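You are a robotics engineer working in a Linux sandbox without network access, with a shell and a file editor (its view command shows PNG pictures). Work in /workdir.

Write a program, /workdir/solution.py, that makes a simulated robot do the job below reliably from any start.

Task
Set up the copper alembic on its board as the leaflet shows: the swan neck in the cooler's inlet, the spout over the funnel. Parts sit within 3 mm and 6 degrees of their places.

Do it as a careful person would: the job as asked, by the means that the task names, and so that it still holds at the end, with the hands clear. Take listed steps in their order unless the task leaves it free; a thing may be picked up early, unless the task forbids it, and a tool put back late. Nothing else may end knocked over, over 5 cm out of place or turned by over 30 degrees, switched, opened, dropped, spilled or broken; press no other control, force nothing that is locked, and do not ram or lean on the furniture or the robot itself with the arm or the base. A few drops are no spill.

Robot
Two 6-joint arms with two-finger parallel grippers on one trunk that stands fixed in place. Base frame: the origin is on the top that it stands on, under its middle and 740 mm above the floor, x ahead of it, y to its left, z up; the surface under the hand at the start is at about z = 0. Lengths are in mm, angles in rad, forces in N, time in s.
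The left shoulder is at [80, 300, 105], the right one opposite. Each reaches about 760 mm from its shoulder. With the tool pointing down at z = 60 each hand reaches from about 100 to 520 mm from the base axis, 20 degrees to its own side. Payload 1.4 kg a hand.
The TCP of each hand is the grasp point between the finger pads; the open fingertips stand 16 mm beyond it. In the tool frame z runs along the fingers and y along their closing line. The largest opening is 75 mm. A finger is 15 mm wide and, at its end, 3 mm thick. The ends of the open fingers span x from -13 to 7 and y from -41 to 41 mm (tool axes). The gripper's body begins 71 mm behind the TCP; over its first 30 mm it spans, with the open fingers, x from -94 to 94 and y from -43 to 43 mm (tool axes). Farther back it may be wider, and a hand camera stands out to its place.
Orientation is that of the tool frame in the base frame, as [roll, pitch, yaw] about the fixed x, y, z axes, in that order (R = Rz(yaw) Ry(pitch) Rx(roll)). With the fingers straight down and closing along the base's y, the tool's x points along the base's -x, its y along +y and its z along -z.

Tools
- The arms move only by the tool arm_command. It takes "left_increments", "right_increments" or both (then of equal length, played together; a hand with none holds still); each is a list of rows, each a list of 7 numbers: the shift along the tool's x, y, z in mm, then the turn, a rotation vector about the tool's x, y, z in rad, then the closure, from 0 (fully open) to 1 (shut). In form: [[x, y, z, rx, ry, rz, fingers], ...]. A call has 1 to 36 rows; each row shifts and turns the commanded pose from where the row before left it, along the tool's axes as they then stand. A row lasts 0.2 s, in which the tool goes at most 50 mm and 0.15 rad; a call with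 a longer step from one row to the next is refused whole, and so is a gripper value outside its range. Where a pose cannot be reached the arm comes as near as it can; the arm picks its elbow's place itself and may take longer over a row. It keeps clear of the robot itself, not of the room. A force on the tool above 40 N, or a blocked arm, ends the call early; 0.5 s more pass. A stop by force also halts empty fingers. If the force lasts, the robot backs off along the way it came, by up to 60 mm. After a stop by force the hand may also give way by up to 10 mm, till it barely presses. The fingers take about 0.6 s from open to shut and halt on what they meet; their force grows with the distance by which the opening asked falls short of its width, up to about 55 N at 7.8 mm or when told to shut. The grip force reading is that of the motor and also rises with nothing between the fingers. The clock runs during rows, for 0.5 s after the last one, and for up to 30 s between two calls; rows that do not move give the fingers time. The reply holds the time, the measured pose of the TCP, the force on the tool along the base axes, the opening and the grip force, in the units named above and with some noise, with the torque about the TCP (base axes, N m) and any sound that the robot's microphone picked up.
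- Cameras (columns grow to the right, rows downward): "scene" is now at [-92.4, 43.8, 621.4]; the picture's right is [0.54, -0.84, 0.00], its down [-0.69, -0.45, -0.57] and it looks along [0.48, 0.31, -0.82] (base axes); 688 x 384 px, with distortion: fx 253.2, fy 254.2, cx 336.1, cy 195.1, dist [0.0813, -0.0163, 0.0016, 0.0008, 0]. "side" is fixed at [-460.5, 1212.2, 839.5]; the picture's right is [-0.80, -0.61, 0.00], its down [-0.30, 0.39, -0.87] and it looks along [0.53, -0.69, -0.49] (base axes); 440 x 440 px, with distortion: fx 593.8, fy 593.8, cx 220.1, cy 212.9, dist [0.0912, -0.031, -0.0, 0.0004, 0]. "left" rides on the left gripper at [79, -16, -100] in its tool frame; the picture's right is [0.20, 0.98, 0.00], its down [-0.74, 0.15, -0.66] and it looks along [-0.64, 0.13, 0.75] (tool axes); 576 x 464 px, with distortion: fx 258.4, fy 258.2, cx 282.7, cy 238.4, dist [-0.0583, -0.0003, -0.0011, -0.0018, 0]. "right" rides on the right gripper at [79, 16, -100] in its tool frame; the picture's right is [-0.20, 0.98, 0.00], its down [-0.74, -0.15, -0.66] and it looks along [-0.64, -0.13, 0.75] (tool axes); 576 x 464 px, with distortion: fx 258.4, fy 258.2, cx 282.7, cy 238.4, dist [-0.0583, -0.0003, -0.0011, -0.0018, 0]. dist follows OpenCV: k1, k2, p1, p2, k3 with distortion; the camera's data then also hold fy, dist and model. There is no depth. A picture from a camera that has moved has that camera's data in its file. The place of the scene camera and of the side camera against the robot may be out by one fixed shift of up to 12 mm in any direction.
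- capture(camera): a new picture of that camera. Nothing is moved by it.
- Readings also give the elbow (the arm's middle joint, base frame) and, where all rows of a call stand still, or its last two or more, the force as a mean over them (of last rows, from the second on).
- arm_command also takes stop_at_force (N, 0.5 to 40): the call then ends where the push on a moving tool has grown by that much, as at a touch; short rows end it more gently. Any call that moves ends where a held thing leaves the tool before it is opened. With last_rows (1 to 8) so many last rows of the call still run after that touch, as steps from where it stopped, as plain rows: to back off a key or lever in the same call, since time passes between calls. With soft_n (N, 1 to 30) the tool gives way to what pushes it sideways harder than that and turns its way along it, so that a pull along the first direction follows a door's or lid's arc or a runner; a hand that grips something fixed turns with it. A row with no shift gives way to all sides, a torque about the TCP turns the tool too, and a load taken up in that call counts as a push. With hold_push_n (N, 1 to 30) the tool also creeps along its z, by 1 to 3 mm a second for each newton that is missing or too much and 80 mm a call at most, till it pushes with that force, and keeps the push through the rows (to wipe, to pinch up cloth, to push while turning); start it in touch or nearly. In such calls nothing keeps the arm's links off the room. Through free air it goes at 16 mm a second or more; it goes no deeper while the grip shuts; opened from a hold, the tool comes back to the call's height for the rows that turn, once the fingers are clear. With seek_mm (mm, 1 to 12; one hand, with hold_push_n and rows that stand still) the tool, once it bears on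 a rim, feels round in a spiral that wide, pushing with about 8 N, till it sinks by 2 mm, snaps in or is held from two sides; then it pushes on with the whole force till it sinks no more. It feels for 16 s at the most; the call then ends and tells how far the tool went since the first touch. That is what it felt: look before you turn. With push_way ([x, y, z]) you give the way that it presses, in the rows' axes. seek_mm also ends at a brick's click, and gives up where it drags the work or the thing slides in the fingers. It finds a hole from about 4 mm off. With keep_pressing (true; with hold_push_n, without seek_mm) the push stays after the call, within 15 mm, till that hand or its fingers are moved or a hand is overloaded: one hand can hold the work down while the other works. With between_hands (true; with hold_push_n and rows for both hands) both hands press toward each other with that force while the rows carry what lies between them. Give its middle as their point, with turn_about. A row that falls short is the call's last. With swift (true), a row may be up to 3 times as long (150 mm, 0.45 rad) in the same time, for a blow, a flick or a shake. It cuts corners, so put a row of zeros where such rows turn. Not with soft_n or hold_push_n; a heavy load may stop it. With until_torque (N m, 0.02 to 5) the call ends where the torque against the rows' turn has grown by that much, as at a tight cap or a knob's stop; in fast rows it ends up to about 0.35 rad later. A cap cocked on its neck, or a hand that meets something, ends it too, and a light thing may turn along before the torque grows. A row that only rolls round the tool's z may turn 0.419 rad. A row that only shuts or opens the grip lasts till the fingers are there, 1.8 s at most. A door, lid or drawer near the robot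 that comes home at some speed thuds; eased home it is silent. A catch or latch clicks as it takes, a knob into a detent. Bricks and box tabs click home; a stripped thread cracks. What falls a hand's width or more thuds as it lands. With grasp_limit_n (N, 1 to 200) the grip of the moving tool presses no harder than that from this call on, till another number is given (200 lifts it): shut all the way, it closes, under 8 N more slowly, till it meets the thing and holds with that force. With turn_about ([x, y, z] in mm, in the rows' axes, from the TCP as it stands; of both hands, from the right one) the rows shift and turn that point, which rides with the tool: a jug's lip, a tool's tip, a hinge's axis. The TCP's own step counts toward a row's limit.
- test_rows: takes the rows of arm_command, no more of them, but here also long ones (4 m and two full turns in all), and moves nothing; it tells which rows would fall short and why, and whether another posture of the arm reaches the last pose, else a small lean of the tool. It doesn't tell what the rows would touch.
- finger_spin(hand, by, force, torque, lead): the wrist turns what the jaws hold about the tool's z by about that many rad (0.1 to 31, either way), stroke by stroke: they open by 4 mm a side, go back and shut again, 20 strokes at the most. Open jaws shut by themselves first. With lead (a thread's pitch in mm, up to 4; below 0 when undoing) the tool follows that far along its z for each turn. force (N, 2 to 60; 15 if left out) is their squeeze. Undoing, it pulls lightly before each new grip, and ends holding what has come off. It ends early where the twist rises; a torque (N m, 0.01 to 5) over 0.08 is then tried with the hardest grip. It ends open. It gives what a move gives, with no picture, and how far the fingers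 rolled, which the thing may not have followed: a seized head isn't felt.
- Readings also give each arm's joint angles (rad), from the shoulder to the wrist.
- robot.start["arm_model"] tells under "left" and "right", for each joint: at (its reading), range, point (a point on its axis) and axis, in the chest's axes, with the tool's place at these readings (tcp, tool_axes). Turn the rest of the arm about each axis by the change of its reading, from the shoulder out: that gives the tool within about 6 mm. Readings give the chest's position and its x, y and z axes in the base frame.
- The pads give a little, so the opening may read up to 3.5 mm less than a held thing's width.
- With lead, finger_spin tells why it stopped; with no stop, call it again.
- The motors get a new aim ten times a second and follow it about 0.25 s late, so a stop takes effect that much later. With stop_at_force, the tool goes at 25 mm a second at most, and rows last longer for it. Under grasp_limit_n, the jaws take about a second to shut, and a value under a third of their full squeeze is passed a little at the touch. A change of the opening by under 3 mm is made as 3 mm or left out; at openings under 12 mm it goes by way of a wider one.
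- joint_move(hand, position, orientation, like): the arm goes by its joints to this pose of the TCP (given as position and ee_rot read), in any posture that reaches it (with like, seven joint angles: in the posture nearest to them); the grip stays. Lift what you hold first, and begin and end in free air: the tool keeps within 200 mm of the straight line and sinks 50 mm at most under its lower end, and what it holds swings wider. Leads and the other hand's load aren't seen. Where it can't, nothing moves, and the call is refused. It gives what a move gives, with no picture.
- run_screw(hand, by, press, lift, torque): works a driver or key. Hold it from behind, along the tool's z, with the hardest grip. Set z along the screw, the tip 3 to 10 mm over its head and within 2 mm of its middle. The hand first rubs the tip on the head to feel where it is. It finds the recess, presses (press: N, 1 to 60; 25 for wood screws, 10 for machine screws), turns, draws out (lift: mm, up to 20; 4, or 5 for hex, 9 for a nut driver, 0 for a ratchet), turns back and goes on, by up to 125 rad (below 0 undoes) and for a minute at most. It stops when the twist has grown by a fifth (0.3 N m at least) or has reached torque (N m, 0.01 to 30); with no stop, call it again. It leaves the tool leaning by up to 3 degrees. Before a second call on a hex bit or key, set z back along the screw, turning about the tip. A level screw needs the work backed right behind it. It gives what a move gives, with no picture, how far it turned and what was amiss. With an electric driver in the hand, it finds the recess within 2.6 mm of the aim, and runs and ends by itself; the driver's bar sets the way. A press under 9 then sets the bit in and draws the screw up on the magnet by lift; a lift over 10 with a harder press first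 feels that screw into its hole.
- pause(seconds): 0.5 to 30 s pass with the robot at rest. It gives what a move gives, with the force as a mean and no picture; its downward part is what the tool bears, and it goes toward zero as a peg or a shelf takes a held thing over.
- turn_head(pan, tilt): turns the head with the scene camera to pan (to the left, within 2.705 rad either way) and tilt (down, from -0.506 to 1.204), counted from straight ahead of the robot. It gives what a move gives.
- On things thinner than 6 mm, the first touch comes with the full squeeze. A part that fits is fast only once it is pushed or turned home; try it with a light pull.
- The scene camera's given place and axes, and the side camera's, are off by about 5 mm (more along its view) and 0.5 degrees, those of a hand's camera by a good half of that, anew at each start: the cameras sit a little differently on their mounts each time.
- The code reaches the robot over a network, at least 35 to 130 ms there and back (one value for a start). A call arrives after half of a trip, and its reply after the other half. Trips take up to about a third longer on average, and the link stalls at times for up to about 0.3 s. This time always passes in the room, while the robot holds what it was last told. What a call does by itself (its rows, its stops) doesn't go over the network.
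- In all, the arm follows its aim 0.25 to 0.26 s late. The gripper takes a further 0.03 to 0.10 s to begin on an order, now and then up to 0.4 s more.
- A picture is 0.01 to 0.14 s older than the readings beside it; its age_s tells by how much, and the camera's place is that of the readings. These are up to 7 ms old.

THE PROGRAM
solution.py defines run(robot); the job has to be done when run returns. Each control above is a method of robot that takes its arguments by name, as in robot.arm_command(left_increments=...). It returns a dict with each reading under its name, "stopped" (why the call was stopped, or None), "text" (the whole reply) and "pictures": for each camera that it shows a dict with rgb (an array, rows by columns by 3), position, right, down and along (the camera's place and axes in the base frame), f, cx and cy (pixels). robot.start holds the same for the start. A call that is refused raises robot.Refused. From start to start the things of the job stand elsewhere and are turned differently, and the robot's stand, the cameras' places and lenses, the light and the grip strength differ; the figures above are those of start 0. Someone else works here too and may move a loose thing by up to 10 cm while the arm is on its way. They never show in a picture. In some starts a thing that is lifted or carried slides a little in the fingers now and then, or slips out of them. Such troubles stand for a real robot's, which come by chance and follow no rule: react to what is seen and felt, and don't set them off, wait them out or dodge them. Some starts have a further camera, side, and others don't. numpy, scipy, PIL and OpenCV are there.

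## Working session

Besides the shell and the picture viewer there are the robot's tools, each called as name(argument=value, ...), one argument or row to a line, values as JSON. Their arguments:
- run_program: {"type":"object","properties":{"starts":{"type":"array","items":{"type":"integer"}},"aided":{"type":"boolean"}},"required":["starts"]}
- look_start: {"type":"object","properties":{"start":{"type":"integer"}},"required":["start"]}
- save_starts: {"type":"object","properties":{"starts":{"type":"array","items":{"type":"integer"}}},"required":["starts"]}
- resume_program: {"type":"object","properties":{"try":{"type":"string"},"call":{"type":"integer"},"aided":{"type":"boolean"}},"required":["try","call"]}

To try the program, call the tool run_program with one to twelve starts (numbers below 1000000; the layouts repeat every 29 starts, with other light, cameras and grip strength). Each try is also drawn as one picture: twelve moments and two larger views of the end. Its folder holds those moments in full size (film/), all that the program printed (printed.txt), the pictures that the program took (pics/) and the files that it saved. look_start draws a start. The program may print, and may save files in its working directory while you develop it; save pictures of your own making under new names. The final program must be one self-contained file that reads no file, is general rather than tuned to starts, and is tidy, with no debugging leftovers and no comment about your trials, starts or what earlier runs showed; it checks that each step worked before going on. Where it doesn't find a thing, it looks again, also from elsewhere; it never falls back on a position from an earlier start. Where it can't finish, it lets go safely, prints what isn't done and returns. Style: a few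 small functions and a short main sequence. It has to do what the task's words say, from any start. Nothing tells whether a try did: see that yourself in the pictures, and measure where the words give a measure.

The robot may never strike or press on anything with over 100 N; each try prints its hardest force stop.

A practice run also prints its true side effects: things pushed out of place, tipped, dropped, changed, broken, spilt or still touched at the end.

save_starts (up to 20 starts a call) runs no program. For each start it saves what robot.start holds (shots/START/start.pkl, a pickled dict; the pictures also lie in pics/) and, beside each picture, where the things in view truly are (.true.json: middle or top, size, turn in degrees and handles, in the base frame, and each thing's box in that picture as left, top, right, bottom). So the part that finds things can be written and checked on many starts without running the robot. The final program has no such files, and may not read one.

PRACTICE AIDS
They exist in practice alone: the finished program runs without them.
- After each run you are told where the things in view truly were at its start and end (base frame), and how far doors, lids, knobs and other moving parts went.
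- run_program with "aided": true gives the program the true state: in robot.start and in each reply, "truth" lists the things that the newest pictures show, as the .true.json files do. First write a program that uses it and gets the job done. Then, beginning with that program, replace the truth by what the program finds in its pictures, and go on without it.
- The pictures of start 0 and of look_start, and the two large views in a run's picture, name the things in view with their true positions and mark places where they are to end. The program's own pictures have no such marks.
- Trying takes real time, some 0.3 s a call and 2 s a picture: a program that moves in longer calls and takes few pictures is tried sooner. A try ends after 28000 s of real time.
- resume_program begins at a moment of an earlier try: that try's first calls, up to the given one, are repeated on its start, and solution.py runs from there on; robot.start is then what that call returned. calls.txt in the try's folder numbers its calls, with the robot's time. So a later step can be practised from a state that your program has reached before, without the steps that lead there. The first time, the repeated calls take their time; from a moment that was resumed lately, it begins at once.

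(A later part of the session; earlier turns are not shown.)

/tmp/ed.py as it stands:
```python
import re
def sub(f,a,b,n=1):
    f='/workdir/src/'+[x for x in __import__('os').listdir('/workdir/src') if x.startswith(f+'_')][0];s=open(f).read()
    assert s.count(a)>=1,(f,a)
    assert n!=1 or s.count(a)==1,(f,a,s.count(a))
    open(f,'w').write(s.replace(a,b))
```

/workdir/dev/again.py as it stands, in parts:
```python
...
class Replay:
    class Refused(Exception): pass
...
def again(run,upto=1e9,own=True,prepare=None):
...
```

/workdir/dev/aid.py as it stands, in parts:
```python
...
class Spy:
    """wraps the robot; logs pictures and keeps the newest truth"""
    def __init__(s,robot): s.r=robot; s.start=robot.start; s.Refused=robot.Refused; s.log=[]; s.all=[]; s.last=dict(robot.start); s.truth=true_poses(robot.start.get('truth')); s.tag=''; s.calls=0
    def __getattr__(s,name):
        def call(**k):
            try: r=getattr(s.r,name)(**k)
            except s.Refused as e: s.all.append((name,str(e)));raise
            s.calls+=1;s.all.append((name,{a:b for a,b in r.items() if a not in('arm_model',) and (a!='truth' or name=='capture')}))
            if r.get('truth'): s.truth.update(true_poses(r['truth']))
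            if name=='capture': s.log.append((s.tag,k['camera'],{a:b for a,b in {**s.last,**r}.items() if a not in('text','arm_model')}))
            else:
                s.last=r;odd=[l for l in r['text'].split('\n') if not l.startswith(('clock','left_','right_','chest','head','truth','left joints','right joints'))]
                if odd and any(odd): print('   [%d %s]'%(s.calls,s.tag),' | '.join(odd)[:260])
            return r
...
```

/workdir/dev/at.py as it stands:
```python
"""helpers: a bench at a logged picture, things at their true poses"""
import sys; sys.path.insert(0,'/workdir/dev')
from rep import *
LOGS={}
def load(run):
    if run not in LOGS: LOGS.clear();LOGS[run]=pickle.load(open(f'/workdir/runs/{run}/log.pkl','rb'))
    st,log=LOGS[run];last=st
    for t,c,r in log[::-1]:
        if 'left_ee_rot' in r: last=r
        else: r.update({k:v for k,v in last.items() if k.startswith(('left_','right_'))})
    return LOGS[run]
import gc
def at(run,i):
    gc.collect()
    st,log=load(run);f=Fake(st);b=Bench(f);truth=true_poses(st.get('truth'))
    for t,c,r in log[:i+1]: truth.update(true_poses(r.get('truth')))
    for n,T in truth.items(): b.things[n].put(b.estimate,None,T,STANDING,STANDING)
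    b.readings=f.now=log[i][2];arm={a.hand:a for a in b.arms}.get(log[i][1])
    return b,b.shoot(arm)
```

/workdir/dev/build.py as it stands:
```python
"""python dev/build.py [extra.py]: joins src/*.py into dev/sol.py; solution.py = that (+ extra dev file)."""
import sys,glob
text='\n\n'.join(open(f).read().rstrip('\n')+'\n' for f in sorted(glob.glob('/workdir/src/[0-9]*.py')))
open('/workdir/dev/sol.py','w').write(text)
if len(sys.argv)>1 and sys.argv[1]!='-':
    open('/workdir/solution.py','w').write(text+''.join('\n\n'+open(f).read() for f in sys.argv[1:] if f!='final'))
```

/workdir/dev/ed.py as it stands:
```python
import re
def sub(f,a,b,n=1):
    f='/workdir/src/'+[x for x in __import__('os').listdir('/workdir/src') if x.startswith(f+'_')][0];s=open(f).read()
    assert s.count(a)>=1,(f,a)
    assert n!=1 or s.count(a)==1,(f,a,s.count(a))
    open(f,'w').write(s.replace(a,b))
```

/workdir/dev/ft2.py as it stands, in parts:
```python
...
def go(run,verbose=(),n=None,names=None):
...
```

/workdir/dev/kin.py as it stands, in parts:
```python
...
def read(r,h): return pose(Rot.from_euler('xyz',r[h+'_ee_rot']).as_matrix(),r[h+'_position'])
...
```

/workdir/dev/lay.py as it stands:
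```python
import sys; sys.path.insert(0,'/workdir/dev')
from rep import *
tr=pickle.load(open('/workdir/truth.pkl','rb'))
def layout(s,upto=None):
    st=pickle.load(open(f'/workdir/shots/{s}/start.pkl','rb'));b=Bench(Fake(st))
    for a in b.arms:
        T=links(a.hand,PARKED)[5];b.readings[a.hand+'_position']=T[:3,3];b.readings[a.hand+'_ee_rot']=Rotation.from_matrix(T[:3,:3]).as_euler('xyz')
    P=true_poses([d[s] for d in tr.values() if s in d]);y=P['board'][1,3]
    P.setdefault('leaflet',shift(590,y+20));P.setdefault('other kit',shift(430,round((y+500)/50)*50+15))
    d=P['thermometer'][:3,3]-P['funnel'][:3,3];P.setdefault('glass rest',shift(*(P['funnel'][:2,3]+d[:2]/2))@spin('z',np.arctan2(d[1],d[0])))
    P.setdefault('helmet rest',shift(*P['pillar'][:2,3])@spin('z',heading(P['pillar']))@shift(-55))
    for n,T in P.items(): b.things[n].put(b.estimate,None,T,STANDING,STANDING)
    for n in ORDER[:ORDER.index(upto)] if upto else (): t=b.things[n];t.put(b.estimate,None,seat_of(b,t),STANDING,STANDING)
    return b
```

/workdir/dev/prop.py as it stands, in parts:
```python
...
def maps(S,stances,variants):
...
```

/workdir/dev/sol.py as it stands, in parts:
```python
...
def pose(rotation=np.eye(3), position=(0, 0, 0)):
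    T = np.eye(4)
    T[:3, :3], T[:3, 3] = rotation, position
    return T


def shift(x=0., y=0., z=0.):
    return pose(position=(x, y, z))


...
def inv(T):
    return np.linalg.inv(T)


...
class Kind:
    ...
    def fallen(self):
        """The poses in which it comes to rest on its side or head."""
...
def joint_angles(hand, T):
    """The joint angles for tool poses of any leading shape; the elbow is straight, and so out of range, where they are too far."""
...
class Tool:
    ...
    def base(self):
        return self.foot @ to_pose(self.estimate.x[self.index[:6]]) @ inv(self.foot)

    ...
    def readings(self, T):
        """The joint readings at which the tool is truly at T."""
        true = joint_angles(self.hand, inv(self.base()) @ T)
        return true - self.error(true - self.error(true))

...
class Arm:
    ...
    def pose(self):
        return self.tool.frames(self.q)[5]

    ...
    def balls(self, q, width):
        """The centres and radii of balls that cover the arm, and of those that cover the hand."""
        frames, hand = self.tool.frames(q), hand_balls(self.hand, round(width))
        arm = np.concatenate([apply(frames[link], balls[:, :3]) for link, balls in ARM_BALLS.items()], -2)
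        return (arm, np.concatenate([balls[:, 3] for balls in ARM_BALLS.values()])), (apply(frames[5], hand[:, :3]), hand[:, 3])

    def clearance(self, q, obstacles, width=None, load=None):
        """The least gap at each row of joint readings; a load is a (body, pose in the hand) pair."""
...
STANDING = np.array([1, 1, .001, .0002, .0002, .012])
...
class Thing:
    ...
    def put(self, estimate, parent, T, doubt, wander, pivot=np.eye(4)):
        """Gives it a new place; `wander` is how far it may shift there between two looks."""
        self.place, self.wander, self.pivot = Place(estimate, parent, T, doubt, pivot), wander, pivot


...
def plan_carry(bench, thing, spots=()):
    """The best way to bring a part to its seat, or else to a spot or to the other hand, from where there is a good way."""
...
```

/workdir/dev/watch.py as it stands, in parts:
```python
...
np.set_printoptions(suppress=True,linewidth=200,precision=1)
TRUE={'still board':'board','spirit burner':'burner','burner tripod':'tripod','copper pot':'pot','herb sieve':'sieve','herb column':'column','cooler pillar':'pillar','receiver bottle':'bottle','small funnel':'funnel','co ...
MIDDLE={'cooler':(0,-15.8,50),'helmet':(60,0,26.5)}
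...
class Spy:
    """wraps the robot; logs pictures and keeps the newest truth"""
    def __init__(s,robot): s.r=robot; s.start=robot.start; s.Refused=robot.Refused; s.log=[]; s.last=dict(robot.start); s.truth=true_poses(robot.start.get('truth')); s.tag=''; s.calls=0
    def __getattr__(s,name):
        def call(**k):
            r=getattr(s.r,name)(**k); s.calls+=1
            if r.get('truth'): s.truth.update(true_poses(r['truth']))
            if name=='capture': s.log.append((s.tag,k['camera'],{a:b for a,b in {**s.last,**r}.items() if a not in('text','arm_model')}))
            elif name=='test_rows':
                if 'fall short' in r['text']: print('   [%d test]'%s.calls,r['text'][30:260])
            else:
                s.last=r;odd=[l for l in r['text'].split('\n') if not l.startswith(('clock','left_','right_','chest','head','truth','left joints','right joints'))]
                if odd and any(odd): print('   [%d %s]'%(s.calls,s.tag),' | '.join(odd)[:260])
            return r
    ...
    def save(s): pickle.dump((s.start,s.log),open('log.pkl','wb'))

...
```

```bash
cd /workdir; cat > /tmp/e.py <<'EOF'
import sys; sys.path.insert(0,'/workdir/dev')
from ed import sub
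sub('05','''        self.blurred = {}
''','')
sub('05','''        if blur not in self.blurred:
            self.blurred[blur] = cv2.GaussianBlur(self.grain, (0, 0), blur)
''','''        low = np.clip(pixels.min((0, 1)) - 4 * blur - 2, 0, self.size - 2).astype(int)
        high = np.clip(pixels.max((0, 1)) + 4 * blur + 3, 2, self.size).astype(int)
        grain = cv2.GaussianBlur(self.grain[low[1]:high[1], low[0]:high[0]], (0, 0), blur)
''')
sub('05',"cv2.remap(self.blurred[blur], pixels.astype('f4'), None, cv2.INTER_LINEAR)","cv2.remap(grain, (pixels - low).astype('f4'), None, cv2.INTER_LINEAR)")
sub('05b',"odd).astype('f4') for tone","odd).astype('f2') for tone")
sub('05b',"return sum(map(self.maps.get, tones.split()))","return sum(self.maps[tone].astype('f4') for tone in tones.split())")
sub('05b',"sum(self.maps[name][row, column] for name","sum(float(self.maps[name][row, column]) for name")
sub('07','''        (arm, hand), frames = self.balls(''','''        if len(q) > 300:
            return np.concatenate([self.clearance(rows, obstacles, width, load) for rows in np.array_split(q, 1 + len(q) // 300)])
        (arm, hand), frames = self.balls(''')
sub('06','''        true = joint_angles(self.hand, inv(self.base()) @ T)
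        return true''','''        if T.size > 1e5:
            return np.concatenate([self.readings(half) for half in np.array_split(T, 2)])
        true = joint_angles(self.hand, inv(self.base()) @ T)
        return true''')
EOF
cat > /tmp/t.py <<'EOF'
import sys,time,resource; sys.path.insert(0,'/workdir/dev')
from again import *
import tracemalloc
def prep(m,robot):
    tracemalloc.start()
    for name in ('survey','work_on'):
        def w(*a,f=getattr(m,name),name=name):
            tracemalloc.reset_peak();f(*a);print(name,a[-1].name if len(a)>1 else '',[x//2**20 for x in tracemalloc.get_traced_memory()],'%.0fs'%time.process_time(),end='; ',flush=True)
        setattr(m,name,w)
again(sys.argv[1],own=sys.argv[2]=='own',prepare=prep);print(resource.getrusage(0).ru_maxrss//1024)
EOF
python /tmp/e.py; python dev/build.py; export OMP_NUM_THREADS=1 OPENBLAS_NUM_THREADS=1; ulimit -v 1900000; (timeout 570 python /tmp/t.py 031_start169 own > /tmp/o1 2>&1 &  timeout 570 python /tmp/t.py 031_start169 new >/tmp/o2 2>&1; wait); cat /tmp/o1 /tmp/o2
```

```text
Traceback (most recent call last):
  File "/tmp/t.py", line 10, in <module>
    again(sys.argv[1],own=sys.argv[2]=='own',prepare=prep);print(resource.getrusage(0).ru_maxrss//1024)
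    ~~~~~^^^^^^^^^^^^^^^^^^^^^^^^^^^^^^^^^^^^^^^^^^^^^^^^^
  File "/workdir/dev/again.py", line 22, in again
    m.Bench.__init__=spy;robot=Replay(run,upto);prepare and prepare(m,robot)
                               ~~~~~~^^^^^^^^^^
  File "/workdir/dev/again.py", line 7, in __init__
    s.start,log=pickle.load(open(f'/workdir/runs/{run}/log.pkl','rb'));s.all=pickle.load(open(f'/workdir/runs/{run}/all.pkl','rb'));s.pics=[r['pictures'] for _,_,r in log];s.i=s.calls=s.k=0;s.upto=upto
                                                                                         ~~~~^^^^^^^^^^^^^^^^^^^^^^^^^^^^^^^^^^^^^
FileNotFoundError: [Errno 2] No such file or directory: '/workdir/runs/031_start169/all.pkl'
Traceback (most recent call last):
  File "/tmp/t.py", line 10, in <module>
    again(sys.argv[1],own=sys.argv[2]=='own',prepare=prep);print(resource.getrusage(0).ru_maxrss//1024)
    ~~~~~^^^^^^^^^^^^^^^^^^^^^^^^^^^^^^^^^^^^^^^^^^^^^^^^^
  File "/workdir/dev/again.py", line 22, in again
    m.Bench.__init__=spy;robot=Replay(run,upto);prepare and prepare(m,robot)
                               ~~~~~~^^^^^^^^^^
  File "/workdir/dev/again.py", line 7, in __init__
    s.start,log=pickle.load(open(f'/workdir/runs/{run}/log.pkl','rb'));s.all=pickle.load(open(f'/workdir/runs/{run}/all.pkl','rb'));s.pics=[r['pictures'] for _,_,r in log];s.i=s.calls=s.k=0;s.upto=upto
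                                                                                         ~~~~^^^^^^^^^^^^^^^^^^^^^^^^^^^^^^^^^^^^^
FileNotFoundError: [Errno 2] No such file or directory: '/workdir/runs/031_start169/all.pkl'
```

```bash
cd /workdir; ls -la runs/031_start169 | head -20; cat dev/build.py; grep -n "class Spy" dev/*.py; grep -n "def save" runs/031_start169/solution.py | cut -c1-200
```

```text
total 155536
drwxr-xr-x  4 agent agent      4096 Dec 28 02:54 .
drwxr-xr-x 84 agent agent      4096 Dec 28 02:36 ..
-rw-r--r--  1 agent agent     17335 Jan  1  1970 calls.txt
drwxr-xr-x  2 agent agent      4096 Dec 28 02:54 film
-rw-r--r--  1 agent agent   1731680 Jan  1  1970 film.png
-rw-r--r--  1 agent agent 157355194 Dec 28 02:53 log.pkl
drwxr-xr-x  2 agent agent     20480 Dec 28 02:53 pics
-rw-r--r--  1 agent agent        63 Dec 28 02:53 printed.txt
-rw-r--r--  1 agent agent    105500 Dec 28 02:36 solution.py
-rw-r--r--  1 agent agent      8815 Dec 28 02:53 trace.txt
"""python dev/build.py [extra.py]: joins src/*.py into dev/sol.py; solution.py = that (+ extra dev file)."""
import sys,glob
text='\n\n'.join(open(f).read().rstrip('\n')+'\n' for f in sorted(glob.glob('/workdir/src/[0-9]*.py')))
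open('/workdir/dev/sol.py','w').write(text)
if len(sys.argv)>1 and sys.argv[1]!='-':
    open('/workdir/solution.py','w').write(text+''.join('\n\n'+open(f).read() for f in sys.argv[1:] if f!='final'))
dev/aid.py:18:class Spy:
dev/watch.py:18:class Spy:
2015:    def save(s): pickle.dump((s.start,s.log),open('log.pkl','wb'))
```

```bash
cd /workdir; python - <<'EOF'
p='/workdir/dev/watch.py';s=open(p).read()
s=s.replace("            r=getattr(s.r,name)(**k); s.calls+=1","""            try: r=getattr(s.r,name)(**k)
            except s.Refused as e: s.all.append((name,str(e)));raise
            s.calls+=1;s.all.append((name,{a:b for a,b in r.items() if a not in('arm_model','truth','pictures')}))""")
s=s.replace("s.log=[];","s.log=[]; s.all=[];").replace("def save(s): pickle.dump((s.start,s.log),open('log.pkl','wb'))","def save(s): pickle.dump((s.start,s.log),open('log.pkl','wb'));pickle.dump(s.all,open('all.pkl','wb'))")
open(p,'w').write(s)
EOF
sed -n 18,36p dev/watch.py; cat dev/plan2.py | head -30; cat > /tmp/t.py <<'EOF'
import sys,time,resource; sys.path.insert(0,'/workdir/dev')
import tracemalloc
from ft2 import *
from lay import layout
load('025_start122');tracemalloc.start()
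def rep(n): print(n,[x//2**20 for x in tracemalloc.get_traced_memory()],'%.0fs'%time.process_time(),flush=True);tracemalloc.reset_peak()
b,shots,truth=go('025_start122');rep('survey')
del b,shots;gc.collect()
b=layout(8,'thermometer');p=plan_carry(b,b.things['thermometer']);rep('handover %s'%bool(p.then))
b=layout(3,'sieve');t=b.things['sieve'];t.put(b.estimate,None,shift(*b.pose(t)[:2,3])@t.kind.fallen[0],STANDING,STANDING);p=plan_carry(b,t);rep('fallen')
EOF
export OMP_NUM_THREADS=1 OPENBLAS_NUM_THREADS=1; ulimit -v 1900000; timeout 570 python /tmp/t.py
```

```text
class Spy:
    """wraps the robot; logs pictures and keeps the newest truth"""
    def __init__(s,robot): s.r=robot; s.start=robot.start; s.Refused=robot.Refused; s.log=[]; s.all=[]; s.last=dict(robot.start); s.truth=true_poses(robot.start.get('truth')); s.tag=''; s.calls=0
    def __getattr__(s,name):
        def call(**k):
            try: r=getattr(s.r,name)(**k)
            except s.Refused as e: s.all.append((name,str(e)));raise
            s.calls+=1;s.all.append((name,{a:b for a,b in r.items() if a not in('arm_model','truth','pictures')}))
            if r.get('truth'): s.truth.update(true_poses(r['truth']))
            if name=='capture': s.log.append((s.tag,k['camera'],{a:b for a,b in {**s.last,**r}.items() if a not in('text','arm_model')}))
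            elif name=='test_rows':
                if 'fall short' in r['text']: print('   [%d test]'%s.calls,r['text'][30:260])
            else:
                s.last=r;odd=[l for l in r['text'].split('\n') if not l.startswith(('clock','left_','right_','chest','head','truth','left joints','right joints'))]
                if odd and any(odd): print('   [%d %s]'%(s.calls,s.tag),' | '.join(odd)[:260])
            return r
        return call
    def save(s): pickle.dump((s.start,s.log),open('log.pkl','wb'));pickle.dump(s.all,open('all.pkl','wb'))

"""offline: follows the planner from stage to stage"""
import sys; sys.path.insert(0,'/workdir/dev')
from lay import *
def tilt(g): return round(np.degrees(np.arccos(-g[2,2])))
def follow(b,t):
    out=[];t0=time.time()
    def grab(p): p.arm.load=t;p.arm.grip=p.grip;t.put(b.estimate,p.arm.tool,inv(p.grasp),HELD,SLIDING);out.append('%s(z%g t%d m%.2f)'%(p.arm.hand[0],p.grip.z,tilt(p.grasp),p.merit))
    try:
        for k in range(5):
            spots=[]
            if not b.holder(t): p=plan_carry(b,t);grab(p);spots=[] if p.spot is None or p.then else [p.spot]
            p=plan_carry(b,t,spots);p.arm.load=None
            if p.then: out.append('air%.2f'%p.merit);grab(p.then)
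            elif p.spot is not None: out.append('spot%.2f'%p.merit);t.put(b.estimate,None,p.spot@spin('z',p.turn),STANDING,STANDING)
            else: out.append('SEAT%.2f'%p.merit);break
    except Trouble as e: out.append('!!FAIL')
    for a in b.arms: a.load=None
    return ' '.join(out)+' %.0fs'%(time.time()-t0)
if sys.argv[1]=='fallen':
    R=np.random.default_rng(int(sys.argv[2]))
    for n in sys.argv[3:] or ORDER:
        for st in KINDS[n].fallen:
            s=int(R.integers(29));b=layout(s,n);t=b.things[n];A,B=b.pose(t)[:2,3],seat_of(b,t)[:2,3]
            for _ in range(200):
                T=shift(*(A+(B-A)*R.uniform()+R.normal(size=2)*50))@spin('z',R.uniform(0,6.3))@st
                if gaps(apply(T,t.body.skin)[None],np.zeros(1),b.bodies(t)+TRUNK,-99)[0]>8: break
            t.put(b.estimate,None,T,STANDING,STANDING);print(n,round(np.degrees(lean(st))),'L',s,T[:2,3].round(),follow(b,t),flush=True)
else:
    for s in map(int,sys.argv[1].split(',')):
        for n in sys.argv[2:] or ORDER: b=layout(s,n);print(s,n,follow(b,b.things[n]),flush=True)
025_start122 11 other :3/0(140|140,80) pot:2(146|146,36) tripod:1/-0(173|383,-2) helmet:1/0(70|70,26) pillar:2(128|128,40) helmet:1/0(181|181,85) glass :1/0(69|69,20) cooler:1/0(37|123,1) column:1(101|101,-28) sieve:1(96|96,-30) bottle:1(89|89,-6) funnel:1(118|118,-23) thermo:2(44|44,-16) burner:1(38|38,6) 291s
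survey [107, 228] 293s
handover True [55, 120] 296s
fallen [107, 121] 298s
```

```bash
cd /workdir; python dev/build.py dev/watch.py
```

```text
(no output)
```

run_program(
  starts=[174,175,183,193,171,173],
  aided=true,
)

```text
start 174: the program ran to its end; ended at 1196 s after 787 calls; force stops 0; side effects: none; picture: runs/032_start174/film.png
truly, at the start (base frame, mm): still board middle [298.0, 186.0, 12.0], turned 143.0 degrees; spirit burner middle [119.0, 429.0, 26.0], turned -21.0 degrees; burner tripod middle [276.0, 440.0, 40.0], turned 126.0 degrees; copper pot middle [155.0, 590.0, 46.0], turned 11.0 degrees; herb sieve middle [342.0, 607.0, 21.0], turned 42.0 degrees; herb column middle [494.0, 528.0, 31.0], turned -95.0 degrees; cooler pillar middle [446.0, -122.0, 84.0], turned -88.0 degrees; receiver bottle middle [297.0, -243.0, 30.0], turned 92.0 degrees; small funnel middle [150.0, -36.0, 42.0], turned -69.0 degrees; coil cooler middle [305.0, -73.0, 50.0], turned 23.0 degrees; swan neck helmet middle [470.0, -76.0, 52.0], turned -63.0 degrees; still thermometer middle [171.0, -92.0, 58.0], turned -69.0 degrees; leaflet middle [605.0, 228.0, 133.0], turned -88.0 degrees; helmet rest middle [444.0, -67.0, 20.0], turned -88.0 degrees; glass rest middle [160.0, -64.0, 20.0], turned -69.0 degrees; stepped side middle [430.0, 715.0, 92.0], turned 180.0 degrees
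truly, at the end (base frame, mm): still board middle [298.0, 186.0, 12.0], turned 143.0 degrees; spirit burner middle [341.0, 128.0, 41.0], turned -59.0 degrees; burner tripod middle [341.0, 128.0, 51.0], turned 23.0 degrees; copper pot middle [341.0, 127.0, 129.0], turned -86.0 degrees; herb sieve middle [341.0, 128.0, 180.0], turned -4.0 degrees; herb column middle [341.0, 128.0, 197.0], turned -151.0 degrees; cooler pillar middle [226.0, 215.0, 67.0], turned -41.0 degrees; receiver bottle middle [260.0, 261.0, 45.0], turned 56.0 degrees; small funnel middle [261.0, 262.0, 77.0], turned 41.0 degrees; coil cooler middle [235.0, 227.0, 163.0], turned 143.0 degrees; swan neck helmet middle [293.0, 163.0, 240.0], turned 143.0 degrees; still thermometer middle [341.0, 127.0, 298.0], turned -28.0 degrees
The alembic is set up.
calls 787 pics 192 1230s cpu 312 363 MB

start 175: the program ran to its end; ended at 261 s after 106 calls; force stops 0; side effects: none; picture: runs/032_start175/film.png
truly, at the start (base frame, mm): still board middle [214.0, 87.0, 12.0], turned 89.0 degrees; spirit burner middle [205.0, 308.0, 26.0], turned 4.0 degrees; burner tripod middle [325.0, 335.0, 40.0], turned -87.0 degrees; copper pot middle [167.0, 438.0, 46.0], turned -138.0 degrees; herb sieve middle [328.0, 504.0, 21.0], turned -28.0 degrees; herb column middle [429.0, 301.0, 31.0], turned -8.0 degrees; cooler pillar middle [350.0, -200.0, 84.0], turned -119.0 degrees; receiver bottle middle [351.0, 17.0, 30.0], turned 15.0 degrees; small funnel middle [195.0, -116.0, 42.0], turned -103.0 degrees; coil cooler middle [439.0, -356.0, 50.0], turned -63.0 degrees; swan neck helmet middle [592.0, -168.0, 30.0], turned -18.0 degrees; still thermometer middle [182.0, -174.0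, 58.0], turned -103.0 degrees; helmet rest middle [377.0, -152.0, 20.0], turned -119.0 degrees; leaflet middle [589.0, 120.0, 133.0], turned -90.0 degrees; glass rest middle [188.0, -145.0, 20.0], turned -103.0 degrees; stepped side middle [430.0, 615.0, 92.0], turned 180.0 degrees
truly, at the end (base frame, mm): still board middle [214.0, 87.0, 12.0], turned 89.0 degrees; spirit burner middle [193.0, 18.0, 41.0], turned 128.0 degrees; burner tripod middle [348.0, 191.0, 35.0], turned -125.0 degrees; copper pot middle [167.0, 438.0, 46.0], turned -138.0 degrees; herb sieve middle [328.0, 504.0, 21.0], turned -28.0 degrees; herb column middle [429.0, 301.0, 31.0], turned -8.0 degrees; cooler pillar middle [350.0, -200.0, 84.0], turned -119.0 degrees; receiver bottle middle [351.0, 17.0, 30.0], turned 15.0 degrees; small funnel middle [195.0, -116.0, 42.0], turned -103.0 degrees; coil cooler middle [439.0, -356.0, 50.0], turned -63.0 degrees; swan neck helmet middle [592.0, -168.0, 30.0], turned -18.0 degrees; still thermometer middle [182.0, -174.0, 58.0], turned -103.0 degrees
   [96 put tripod] stopped in row 6 (left hand): the held thing left the tool; the commanded pose is now the measured one
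tripod: stopped in row 6 (left hand): the held thing left the tool; the commanded pose is now the measured one
split(T, 2)])
                           ~~~~~~~~~~~~~^^^^^^
  File "solution.py", line 882, in readings
    return np.concatenate([self.readings(half) for half in np.array_split(T, 2)])
                           ~~~~~~~~~~~~~^^^^^^
  File "solution.py", line 882, in readings
    return np.concatenate([self.readings(half) for half in np.array_split(T, 2)])
                           ~~~~~~~~~~~~~^^^^^^
  [Previous line repeated 984 more times]
    sary = _nx.swapaxes(ary, axis, 0)
    return _wrapfunc(a, 'swapaxes', axis1, axis2)
RecursionError: maximum recursion depth exceeded

calls 106 pics 34 468s cpu 142 285 MB

start 183: the program ran to its end; ended at 1198 s after 772 calls; force stops 0; side effects: none; picture: runs/032_start183/film.png
truly, at the start (base frame, mm): still board middle [354.0, 194.0, 12.0], turned 86.0 degrees; spirit burner middle [201.0, 341.0, 26.0], turned -73.0 degrees; burner tripod middle [303.0, 434.0, 40.0], turned -85.0 degrees; copper pot middle [151.0, 498.0, 46.0], turned -142.0 degrees; herb sieve middle [301.0, 539.0, 21.0], turned 108.0 degrees; herb column middle [517.0, 488.0, 31.0], turned 120.0 degrees; cooler pillar middle [427.0, -121.0, 84.0], turned -82.0 degrees; receiver bottle middle [171.0, 140.0, 30.0], turned -59.0 degrees; small funnel middle [135.0, 24.0, 42.0], turned -69.0 degrees; coil cooler middle [265.0, -165.0, 50.0], turned -142.0 degrees; swan neck helmet middle [399.0, -275.0, 30.0], turned -92.0 degrees; still thermometer middle [157.0, -32.0, 58.0], turned -69.0 degrees; leaflet middle [594.0, 178.0, 133.0], turned -92.0 degrees; helmet rest middle [419.0, -67.0, 20.0], turned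 -82.0 degrees; glass rest middle [146.0, -4.0, 20.0], turned -69.0 degrees; stepped side middle [430.0, 715.0, 92.0], turned 180.0 degrees
truly, at the end (base frame, mm): still board middle [354.0, 194.0, 12.0], turned 86.0 degrees; spirit burner middle [329.0, 126.0, 41.0], turned 139.0 degrees; burner tripod middle [329.0, 125.0, 51.0], turned -154.0 degrees; copper pot middle [329.0, 126.0, 129.0], turned 102.0 degrees; herb sieve middle [329.0, 125.0, 180.0], turned 33.0 degrees; herb column middle [329.0, 126.0, 197.0], turned 66.0 degrees; cooler pillar middle [340.0, 270.0, 67.0], turned -38.0 degrees; receiver bottle middle [397.0, 266.0, 45.0], turned -36.0 degrees; small funnel middle [396.0, 267.0, 77.0], turned 6.0 degrees; coil cooler middle [355.0, 269.0, 163.0], turned 87.0 degrees; swan neck helmet middle [333.0, 186.0, 240.0], turned 86.0 degrees; still thermometer middle [329.0, 126.0, 298.0], turned -22.0 degrees
burner: the burner is not seen
The alembic is set up.
calls 772 pics 205 1249s cpu 324 356 MB

start 193: the program ran to its end; ended at 1315 s after 946 calls; force stops 0; side effects: none; picture: runs/032_start193/film.png
truly, at the start (base frame, mm): still board middle [373.0, -78.0, 12.0], turned 93.0 degrees; spirit burner middle [121.0, 117.0, 26.0], turned 128.0 degrees; burner tripod middle [354.0, 133.0, 40.0], turned -89.0 degrees; copper pot middle [270.0, 255.0, 46.0], turned -174.0 degrees; herb sieve middle [252.0, 109.0, 21.0], turned -12.0 degrees; herb column middle [498.0, 220.0, 31.0], turned -59.0 degrees; cooler pillar middle [412.0, -409.0, 84.0], turned -94.0 degrees; receiver bottle middle [299.0, -526.0, 30.0], turned 26.0 degrees; small funnel middle [315.0, -326.0, 42.0], turned -124.0 degrees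; coil cooler middle [185.0, -90.0, 50.0], turned 141.0 degrees; swan neck helmet middle [440.0, -365.0, 52.0], turned -69.0 degrees; still thermometer middle [281.0, -376.0, 58.0], turned -124.0 degrees; helmet rest middle [415.0, -354.0, 20.0], turned -94.0 degrees; glass rest middle [298.0, -351.0, 20.0], turned -124.0 degrees; stepped side middle [430.0, 415.0, 92.0], turned 180.0 degrees; stepped side middle [495.0, 415.0, 92.0], turned 180.0 degrees
truly, at the end (base frame, mm): still board middle [373.0, -78.0, 12.0], turned 93.0 degrees; spirit burner middle [356.0, -148.0, 41.0], turned 61.0 degrees; burner tripod middle [357.0, -149.0, 51.0], turned -147.0 degrees; copper pot middle [356.0, -149.0, 129.0], turned 144.0 degrees; herb sieve middle [357.0, -149.0, 180.0], turned -49.0 degrees; herb column middle [356.0, -149.0, 197.0], turned -104.0 degrees; cooler pillar middle [349.0, -4.0, 67.0], turned -27.0 degrees; receiver bottle middle [405.0, -1.0, 45.0], turned 63.0 degrees; small funnel middle [405.0, -1.0, 77.0], turned -77.0 degrees; coil cooler middle [364.0, -3.0, 163.0], turned 95.0 degrees; swan neck helmet middle [353.0, -90.0, 240.0], turned 93.0 degrees; still thermometer middle [357.0, -150.0, 298.0], turned -54.0 degrees; stepped side middle [430.0, 415.0, 92.0], turned 180.0 degrees; glass rest middle [297.0, -351.0, 20.0], turned -124.0 degrees
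bottle: the bottle does not go in
The alembic is set up.
calls 946 pics 217 1368s cpu 319 385 MB

start 171: the program ran to its end; ended at 1193 s after 761 calls; force stops 0; side effects: none; picture: runs/032_start171/film.png
truly, at the start (base frame, mm): still board middle [339.0, -20.0, 12.0], turned -93.0 degrees; spirit burner middle [196.0, -100.0, 26.0], turned -97.0 degrees; burner tripod middle [293.0, 252.0, 40.0], turned 106.0 degrees; copper pot middle [220.0, 403.0, 46.0], turned 152.0 degrees; herb sieve middle [159.0, 169.0, 21.0], turned -119.0 degrees; herb column middle [426.0, 353.0, 31.0], turned -146.0 degrees; cooler pillar middle [408.0, -319.0, 84.0], turned -90.0 degrees; receiver bottle middle [141.0, -32.0, 30.0], turned -77.0 degrees; small funnel middle [284.0, -207.0, 42.0], turned -80.0 degrees; coil cooler middle [273.0, -364.0, 50.0], turned 101.0 degrees; swan neck helmet middle [593.0, -299.0, 30.0], turned -3.0 degrees; still thermometer middle [295.0, -266.0, 58.0], turned -80.0 degrees; helmet rest middle [408.0, -264.0, 20.0], turned -90.0 degrees; glass rest middle [289.0, -236.0, 20.0], turned -80.0 degrees; stepped side middle [430.0, 515.0, 92.0], turned 180.0 degrees; stepped side middle [495.0, 515.0, 92.0], turned 180.0 degrees
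truly, at the end (base frame, mm): still board middle [339.0, -20.0, 12.0], turned -93.0 degrees; spirit burner middle [361.0, 49.0, 41.0], turned -107.0 degrees; burner tripod middle [363.0, 50.0, 51.0], turned 28.0 degrees; copper pot middle [362.0, 50.0, 129.0], turned 105.0 degrees; herb sieve middle [362.0, 49.0, 180.0], turned -152.0 degrees; herb column middle [363.0, 49.0, 197.0], turned 106.0 degrees; cooler pillar middle [356.0, -96.0, 67.0], turned -48.0 degrees; receiver bottle middle [298.0, -93.0, 45.0], turned -133.0 degrees; small funnel middle [298.0, -93.0, 77.0], turned -63.0 degrees; coil cooler middle [340.0, -95.0, 163.0], turned -93.0 degrees; swan neck helmet middle [360.0, -11.0, 240.0], turned -92.0 degrees; still thermometer middle [361.0, 48.0, 298.0], turned -55.0 degrees; glass rest middle [290.0, -236.0, 20.0], turned -79.0 degrees; stepped side middle [430.0, 515.0, 92.0], turned 180.0 degrees; helmet rest middle [408.0, -264.0, 20.0], turned -90.0 degrees
pot: the pot is not seen
The alembic is set up.
calls 761 pics 190 1221s cpu 343 349 MB

start 173: the program ran to its end; ended at 1184 s after 768 calls; force stops 0; side effects: none; picture: runs/032_start173/film.png
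truly, at the start (base frame, mm): still board middle [322.0, 115.0, 12.0], turned -99.0 degrees; spirit burner middle [165.0, 248.0, 26.0], turned -4.0 degrees; burner tripod middle [392.0, 327.0, 40.0], turned -93.0 degrees; copper pot middle [201.0, 503.0, 46.0], turned -100.0 degrees; herb sieve middle [342.0, 520.0, 21.0], turned 74.0 degrees; herb column middle [476.0, 465.0, 31.0], turned -94.0 degrees; cooler pillar middle [435.0, -232.0, 84.0], turned -79.0 degrees; receiver bottle middle [467.0, 199.0, 30.0], turned -99.0 degrees; small funnel middle [108.0, -69.0, 42.0], turned -75.0 degrees; coil cooler middle [307.0, -139.0, 50.0], turned -113.0 degrees; swan neck helmet middle [166.0, 112.0, 30.0], turned 87.0 degrees; still thermometer middle [123.0, -127.0, 58.0], turned -75.0 degrees; helmet rest middle [425.0, -178.0, 20.0], turned -79.0 degrees; leaflet middle [612.0, 116.0, 133.0], turned -91.0 degrees; stepped side middle [430.0, 615.0, 92.0], turned 180.0 degrees; stepped side middle [495.0, 615.0, 92.0], turned 180.0 degrees
truly, at the end (base frame, mm): still board middle [322.0, 115.0, 12.0], turned -99.0 degrees; spirit burner middle [353.0, 180.0, 41.0], turned -152.0 degrees; burner tripod middle [353.0, 181.0, 51.0], turned -99.0 degrees; copper pot middle [353.0, 181.0, 129.0], turned -177.0 degrees; herb sieve middle [353.0, 181.0, 180.0], turned 44.0 degrees; herb column middle [353.0, 181.0, 197.0], turned 170.0 degrees; cooler pillar middle [329.0, 38.0, 67.0], turned -38.0 degrees; receiver bottle middle [273.0, 48.0, 45.0], turned 30.0 degrees; small funnel middle [273.0, 47.0, 77.0], turned -29.0 degrees; coil cooler middle [312.0, 41.0, 163.0], turned -99.0 degrees; swan neck helmet middle [343.0, 122.0, 240.0], turned -100.0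 degrees; still thermometer middle [353.0, 181.0, 298.0], turned -5.0 degrees
The alembic is set up.
calls 768 pics 186 1200s cpu 308 336 MB
```

```bash
cd /workdir; cat > /tmp/e.py <<'EOF'
import sys; sys.path.insert(0,'/workdir/dev')
from ed import sub
sub('06','''            return np.concatenate([self.readings(half) for half in np.array_split(T, 2)])
''','''            halves = np.array_split(T.reshape(-1, 4, 4), 2)
            return np.vstack([self.readings(half) for half in halves]).reshape(*T.shape[:-2], 6)
''')
EOF
python /tmp/e.py; cat > dev/mkresume.py <<'EOF'
"""python dev/mkresume.py RUN CALL: solution.py that replays the logged replies up to CALL, then goes on live"""
import sys,os
open('/tmp/resume.py','w').write('''
class Hybrid:
    def __init__(s,robot,run,upto):
        s.r=robot;s.Refused=robot.Refused;s.start,log=pickle.load(open(f'/workdir/runs/{run}/log.pkl','rb'));s.all=pickle.load(open(f'/workdir/runs/{run}/all.pkl','rb'));s.pics=[r for _,_,r in log];s.i=s.calls=s.k=0;s.upto=upto
    def __getattr__(s,name):
        if s.calls>=s.upto: return getattr(s.r,name)
        def call(**k):
            n,r=s.all[s.i];s.i+=1
            assert n==name,f'diverged at {s.calls}: logged {n}, asked {name}'
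            if isinstance(r,str): raise s.Refused(r)
            s.calls+=1
            if n=='capture': r={**r,'pictures':s.pics[s.k]['pictures'],'truth':s.pics[s.k].get('truth')};s.k+=1
            return r
        return call
_run2=run
def run(robot): _run2(Hybrid(robot,%r,%d))
'''%(sys.argv[1],int(sys.argv[2])))
os.system('python /workdir/dev/build.py /workdir/dev/watch.py /tmp/resume.py')
EOF
python dev/mkresume.py 032_start175 106; tail -12 runs/032_start175/calls.txt; tail -12 runs/032_start175/trace.txt; grep -A45 "take bottle" runs/032_start193/trace.txt | head -70
```

```text
95 237.6 s capture
96 242.7 s arm_command
97 244.0 s arm_command
98 247.4 s arm_command
99 249.0 s turn_head
100 249.1 s capture
101 250.9 s turn_head
102 251.0 s capture
103 252.4 s turn_head
104 252.5 s capture
105 260.5 s turn_head
106 260.6 s capture
   DONE burner est [ 0.4 -0.2  0.1 -0.2  0.2] true [-69.4  19.8  15. ] 418s unknowns 194
-- take tripod call 80 pic 25
   plan left merit 0.86 tilt 28 Grip(y=-39, z=77, width=16, opening=42, merit=1.0, roll=0.0) False
      weak tripod 302 0.77 slip 3 pic 27
      weak tripod 365 0.75 slip 3 pic 28
      weak tripod 404 0.73 slip 3 pic 29
      weak tripod 395 0.74 slip 3 pic 30
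-- put tripod call 95 pic 30
   plan merit 0.87 False
-- recover stopped in row 6 (left hand): the held thing left the tool; the commanded pose is now the measured one call 96 pic 30
-- seek tripod call 104 pic 33
   guess 166 [372.6 157.2  20.8 122.1] on None
-- take bottle call 429 pic 106
   plan right merit 0.67 tilt 14 Grip(y=0, z=32, width=40, opening=68, merit=1.0, roll=0.0) False
-- put bottle call 448 pic 111
   plan merit 0.76 False
      weak bottle 42 0.55 slip 5 pic 113
   side 2.52 height 42.73 2
      weak bottle 42 0.56 slip 5 pic 115
   side 1.10 height 7.52 2
      weak bottle 39 0.49 slip 5 pic 117
   side 0.86 height 18.17 2
   side 1.14 height 6.94 2
      weak bottle 39 0.49 slip 5 pic 121
   side 0.99 height 17.93 2
   side 1.27 height 7.05 2
      weak bottle 39 0.49 slip 5 pic 125
   side 1.57 height 16.78 2
      weak bottle 38 0.54 slip 5 pic 127
   side 1.65 height 6.71 2
      weak bottle 39 0.53 slip 5 pic 129
   side 1.25 height 17.75 2
      weak bottle 40 0.49 slip 5 pic 131
   side 0.94 height 13.28 2
-- recover the bottle does not go in call 533 pic 131
-- put bottle call 536 pic 131
   plan merit 0.47 False
      weak bottle 60 0.53 slip 5 pic 133
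   side 3.32 height 40.22 2
      weak bottle 56 0.55 slip 5 pic 135
   side 1.36 height 12.32 2
      weak bottle 47 0.45 slip 5 pic 137
   side 1.38 height 12.55 2
      weak bottle 51 0.46 slip 5 pic 139
   side 0.63 height 11.79 2
      weak bottle 36 0.50 slip 5 pic 141
   side 0.65 height 2.73 2
   release side 0.33 height 1.84 force [2.2, 1.0, 6.7]
   DONE bottle est [-0.5  0.2  0.6 -0.6  1.1] true [ 75.2 -36.   15. ] 982s unknowns 344
-- take funnel call 612 pic 144
   plan right merit 0.69 tilt 28 Grip(y=0, z=44, width=38, opening=64, merit=1.0, roll=0.0) False
      weak funnel 256 0.49 slip 5 pic 149
-- put funnel call 630 pic 149
   plan merit 0.89 False
      weak funnel 254 0.50 slip 5 pic 151
      weak funnel 154 0.35 slip 5 pic 151
   side 2.19 height 53.45 2
      weak funnel 236 0.51 slip 5 pic 153
```

resume_program(
  try="032_start175",
  call=106,
  aided=true,
)

```text
start 175: the program ran to its end; ended at 1039 s after 566 calls; force stops 0; side effects: none; picture: runs/033_start175/film.png
truly, at the start (base frame, mm): still board middle [214.0, 87.0, 12.0], turned 89.0 degrees; spirit burner middle [205.0, 308.0, 26.0], turned 4.0 degrees; burner tripod middle [325.0, 335.0, 40.0], turned -87.0 degrees; copper pot middle [167.0, 438.0, 46.0], turned -138.0 degrees; herb sieve middle [328.0, 504.0, 21.0], turned -28.0 degrees; herb column middle [429.0, 301.0, 31.0], turned -8.0 degrees; cooler pillar middle [350.0, -200.0, 84.0], turned -119.0 degrees; receiver bottle middle [351.0, 17.0, 30.0], turned 15.0 degrees; small funnel middle [195.0, -116.0, 42.0], turned -103.0 degrees; coil cooler middle [439.0, -356.0, 50.0], turned -63.0 degrees; swan neck helmet middle [592.0, -168.0, 30.0], turned -18.0 degrees; still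 thermometer middle [182.0, -174.0, 58.0], turned -103.0 degrees; helmet rest middle [377.0, -152.0, 20.0], turned -119.0 degrees; leaflet middle [589.0, 120.0, 133.0], turned -90.0 degrees; glass rest middle [188.0, -145.0, 20.0], turned -103.0 degrees; stepped side middle [430.0, 615.0, 92.0], turned 180.0 degrees
truly, at the end (base frame, mm): still board middle [214.0, 87.0, 12.0], turned 89.0 degrees; spirit burner middle [193.0, 18.0, 41.0], turned 128.0 degrees; burner tripod middle [193.0, 17.0, 51.0], turned 89.0 degrees; copper pot middle [192.0, 18.0, 129.0], turned 90.0 degrees; herb sieve middle [193.0, 17.0, 180.0], turned -129.0 degrees; herb column middle [192.0, 18.0, 197.0], turned -68.0 degrees; cooler pillar middle [196.0, 163.0, 67.0], turned -91.0 degrees; receiver bottle middle [252.0, 162.0, 45.0], turned 65.0 degrees; small funnel middle [252.0, 162.0, 77.0], turned -59.0 degrees; coil cooler middle [212.0, 161.0, 163.0], turned 87.0 degrees; swan neck helmet middle [194.0, 77.0, 240.0], turned 89.0 degrees; still thermometer middle [192.0, 18.0, 298.0], turned -140.0 degrees
   [96 put tripod] stopped in row 6 (left hand): the held thing left the tool; the commanded pose is now the measured one
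tripod: stopped in row 6 (left hand): the held thing left the tool; the commanded pose is now the measured one
The alembic is set up.
calls 672 pics 166 740s cpu 260 331 MB
```

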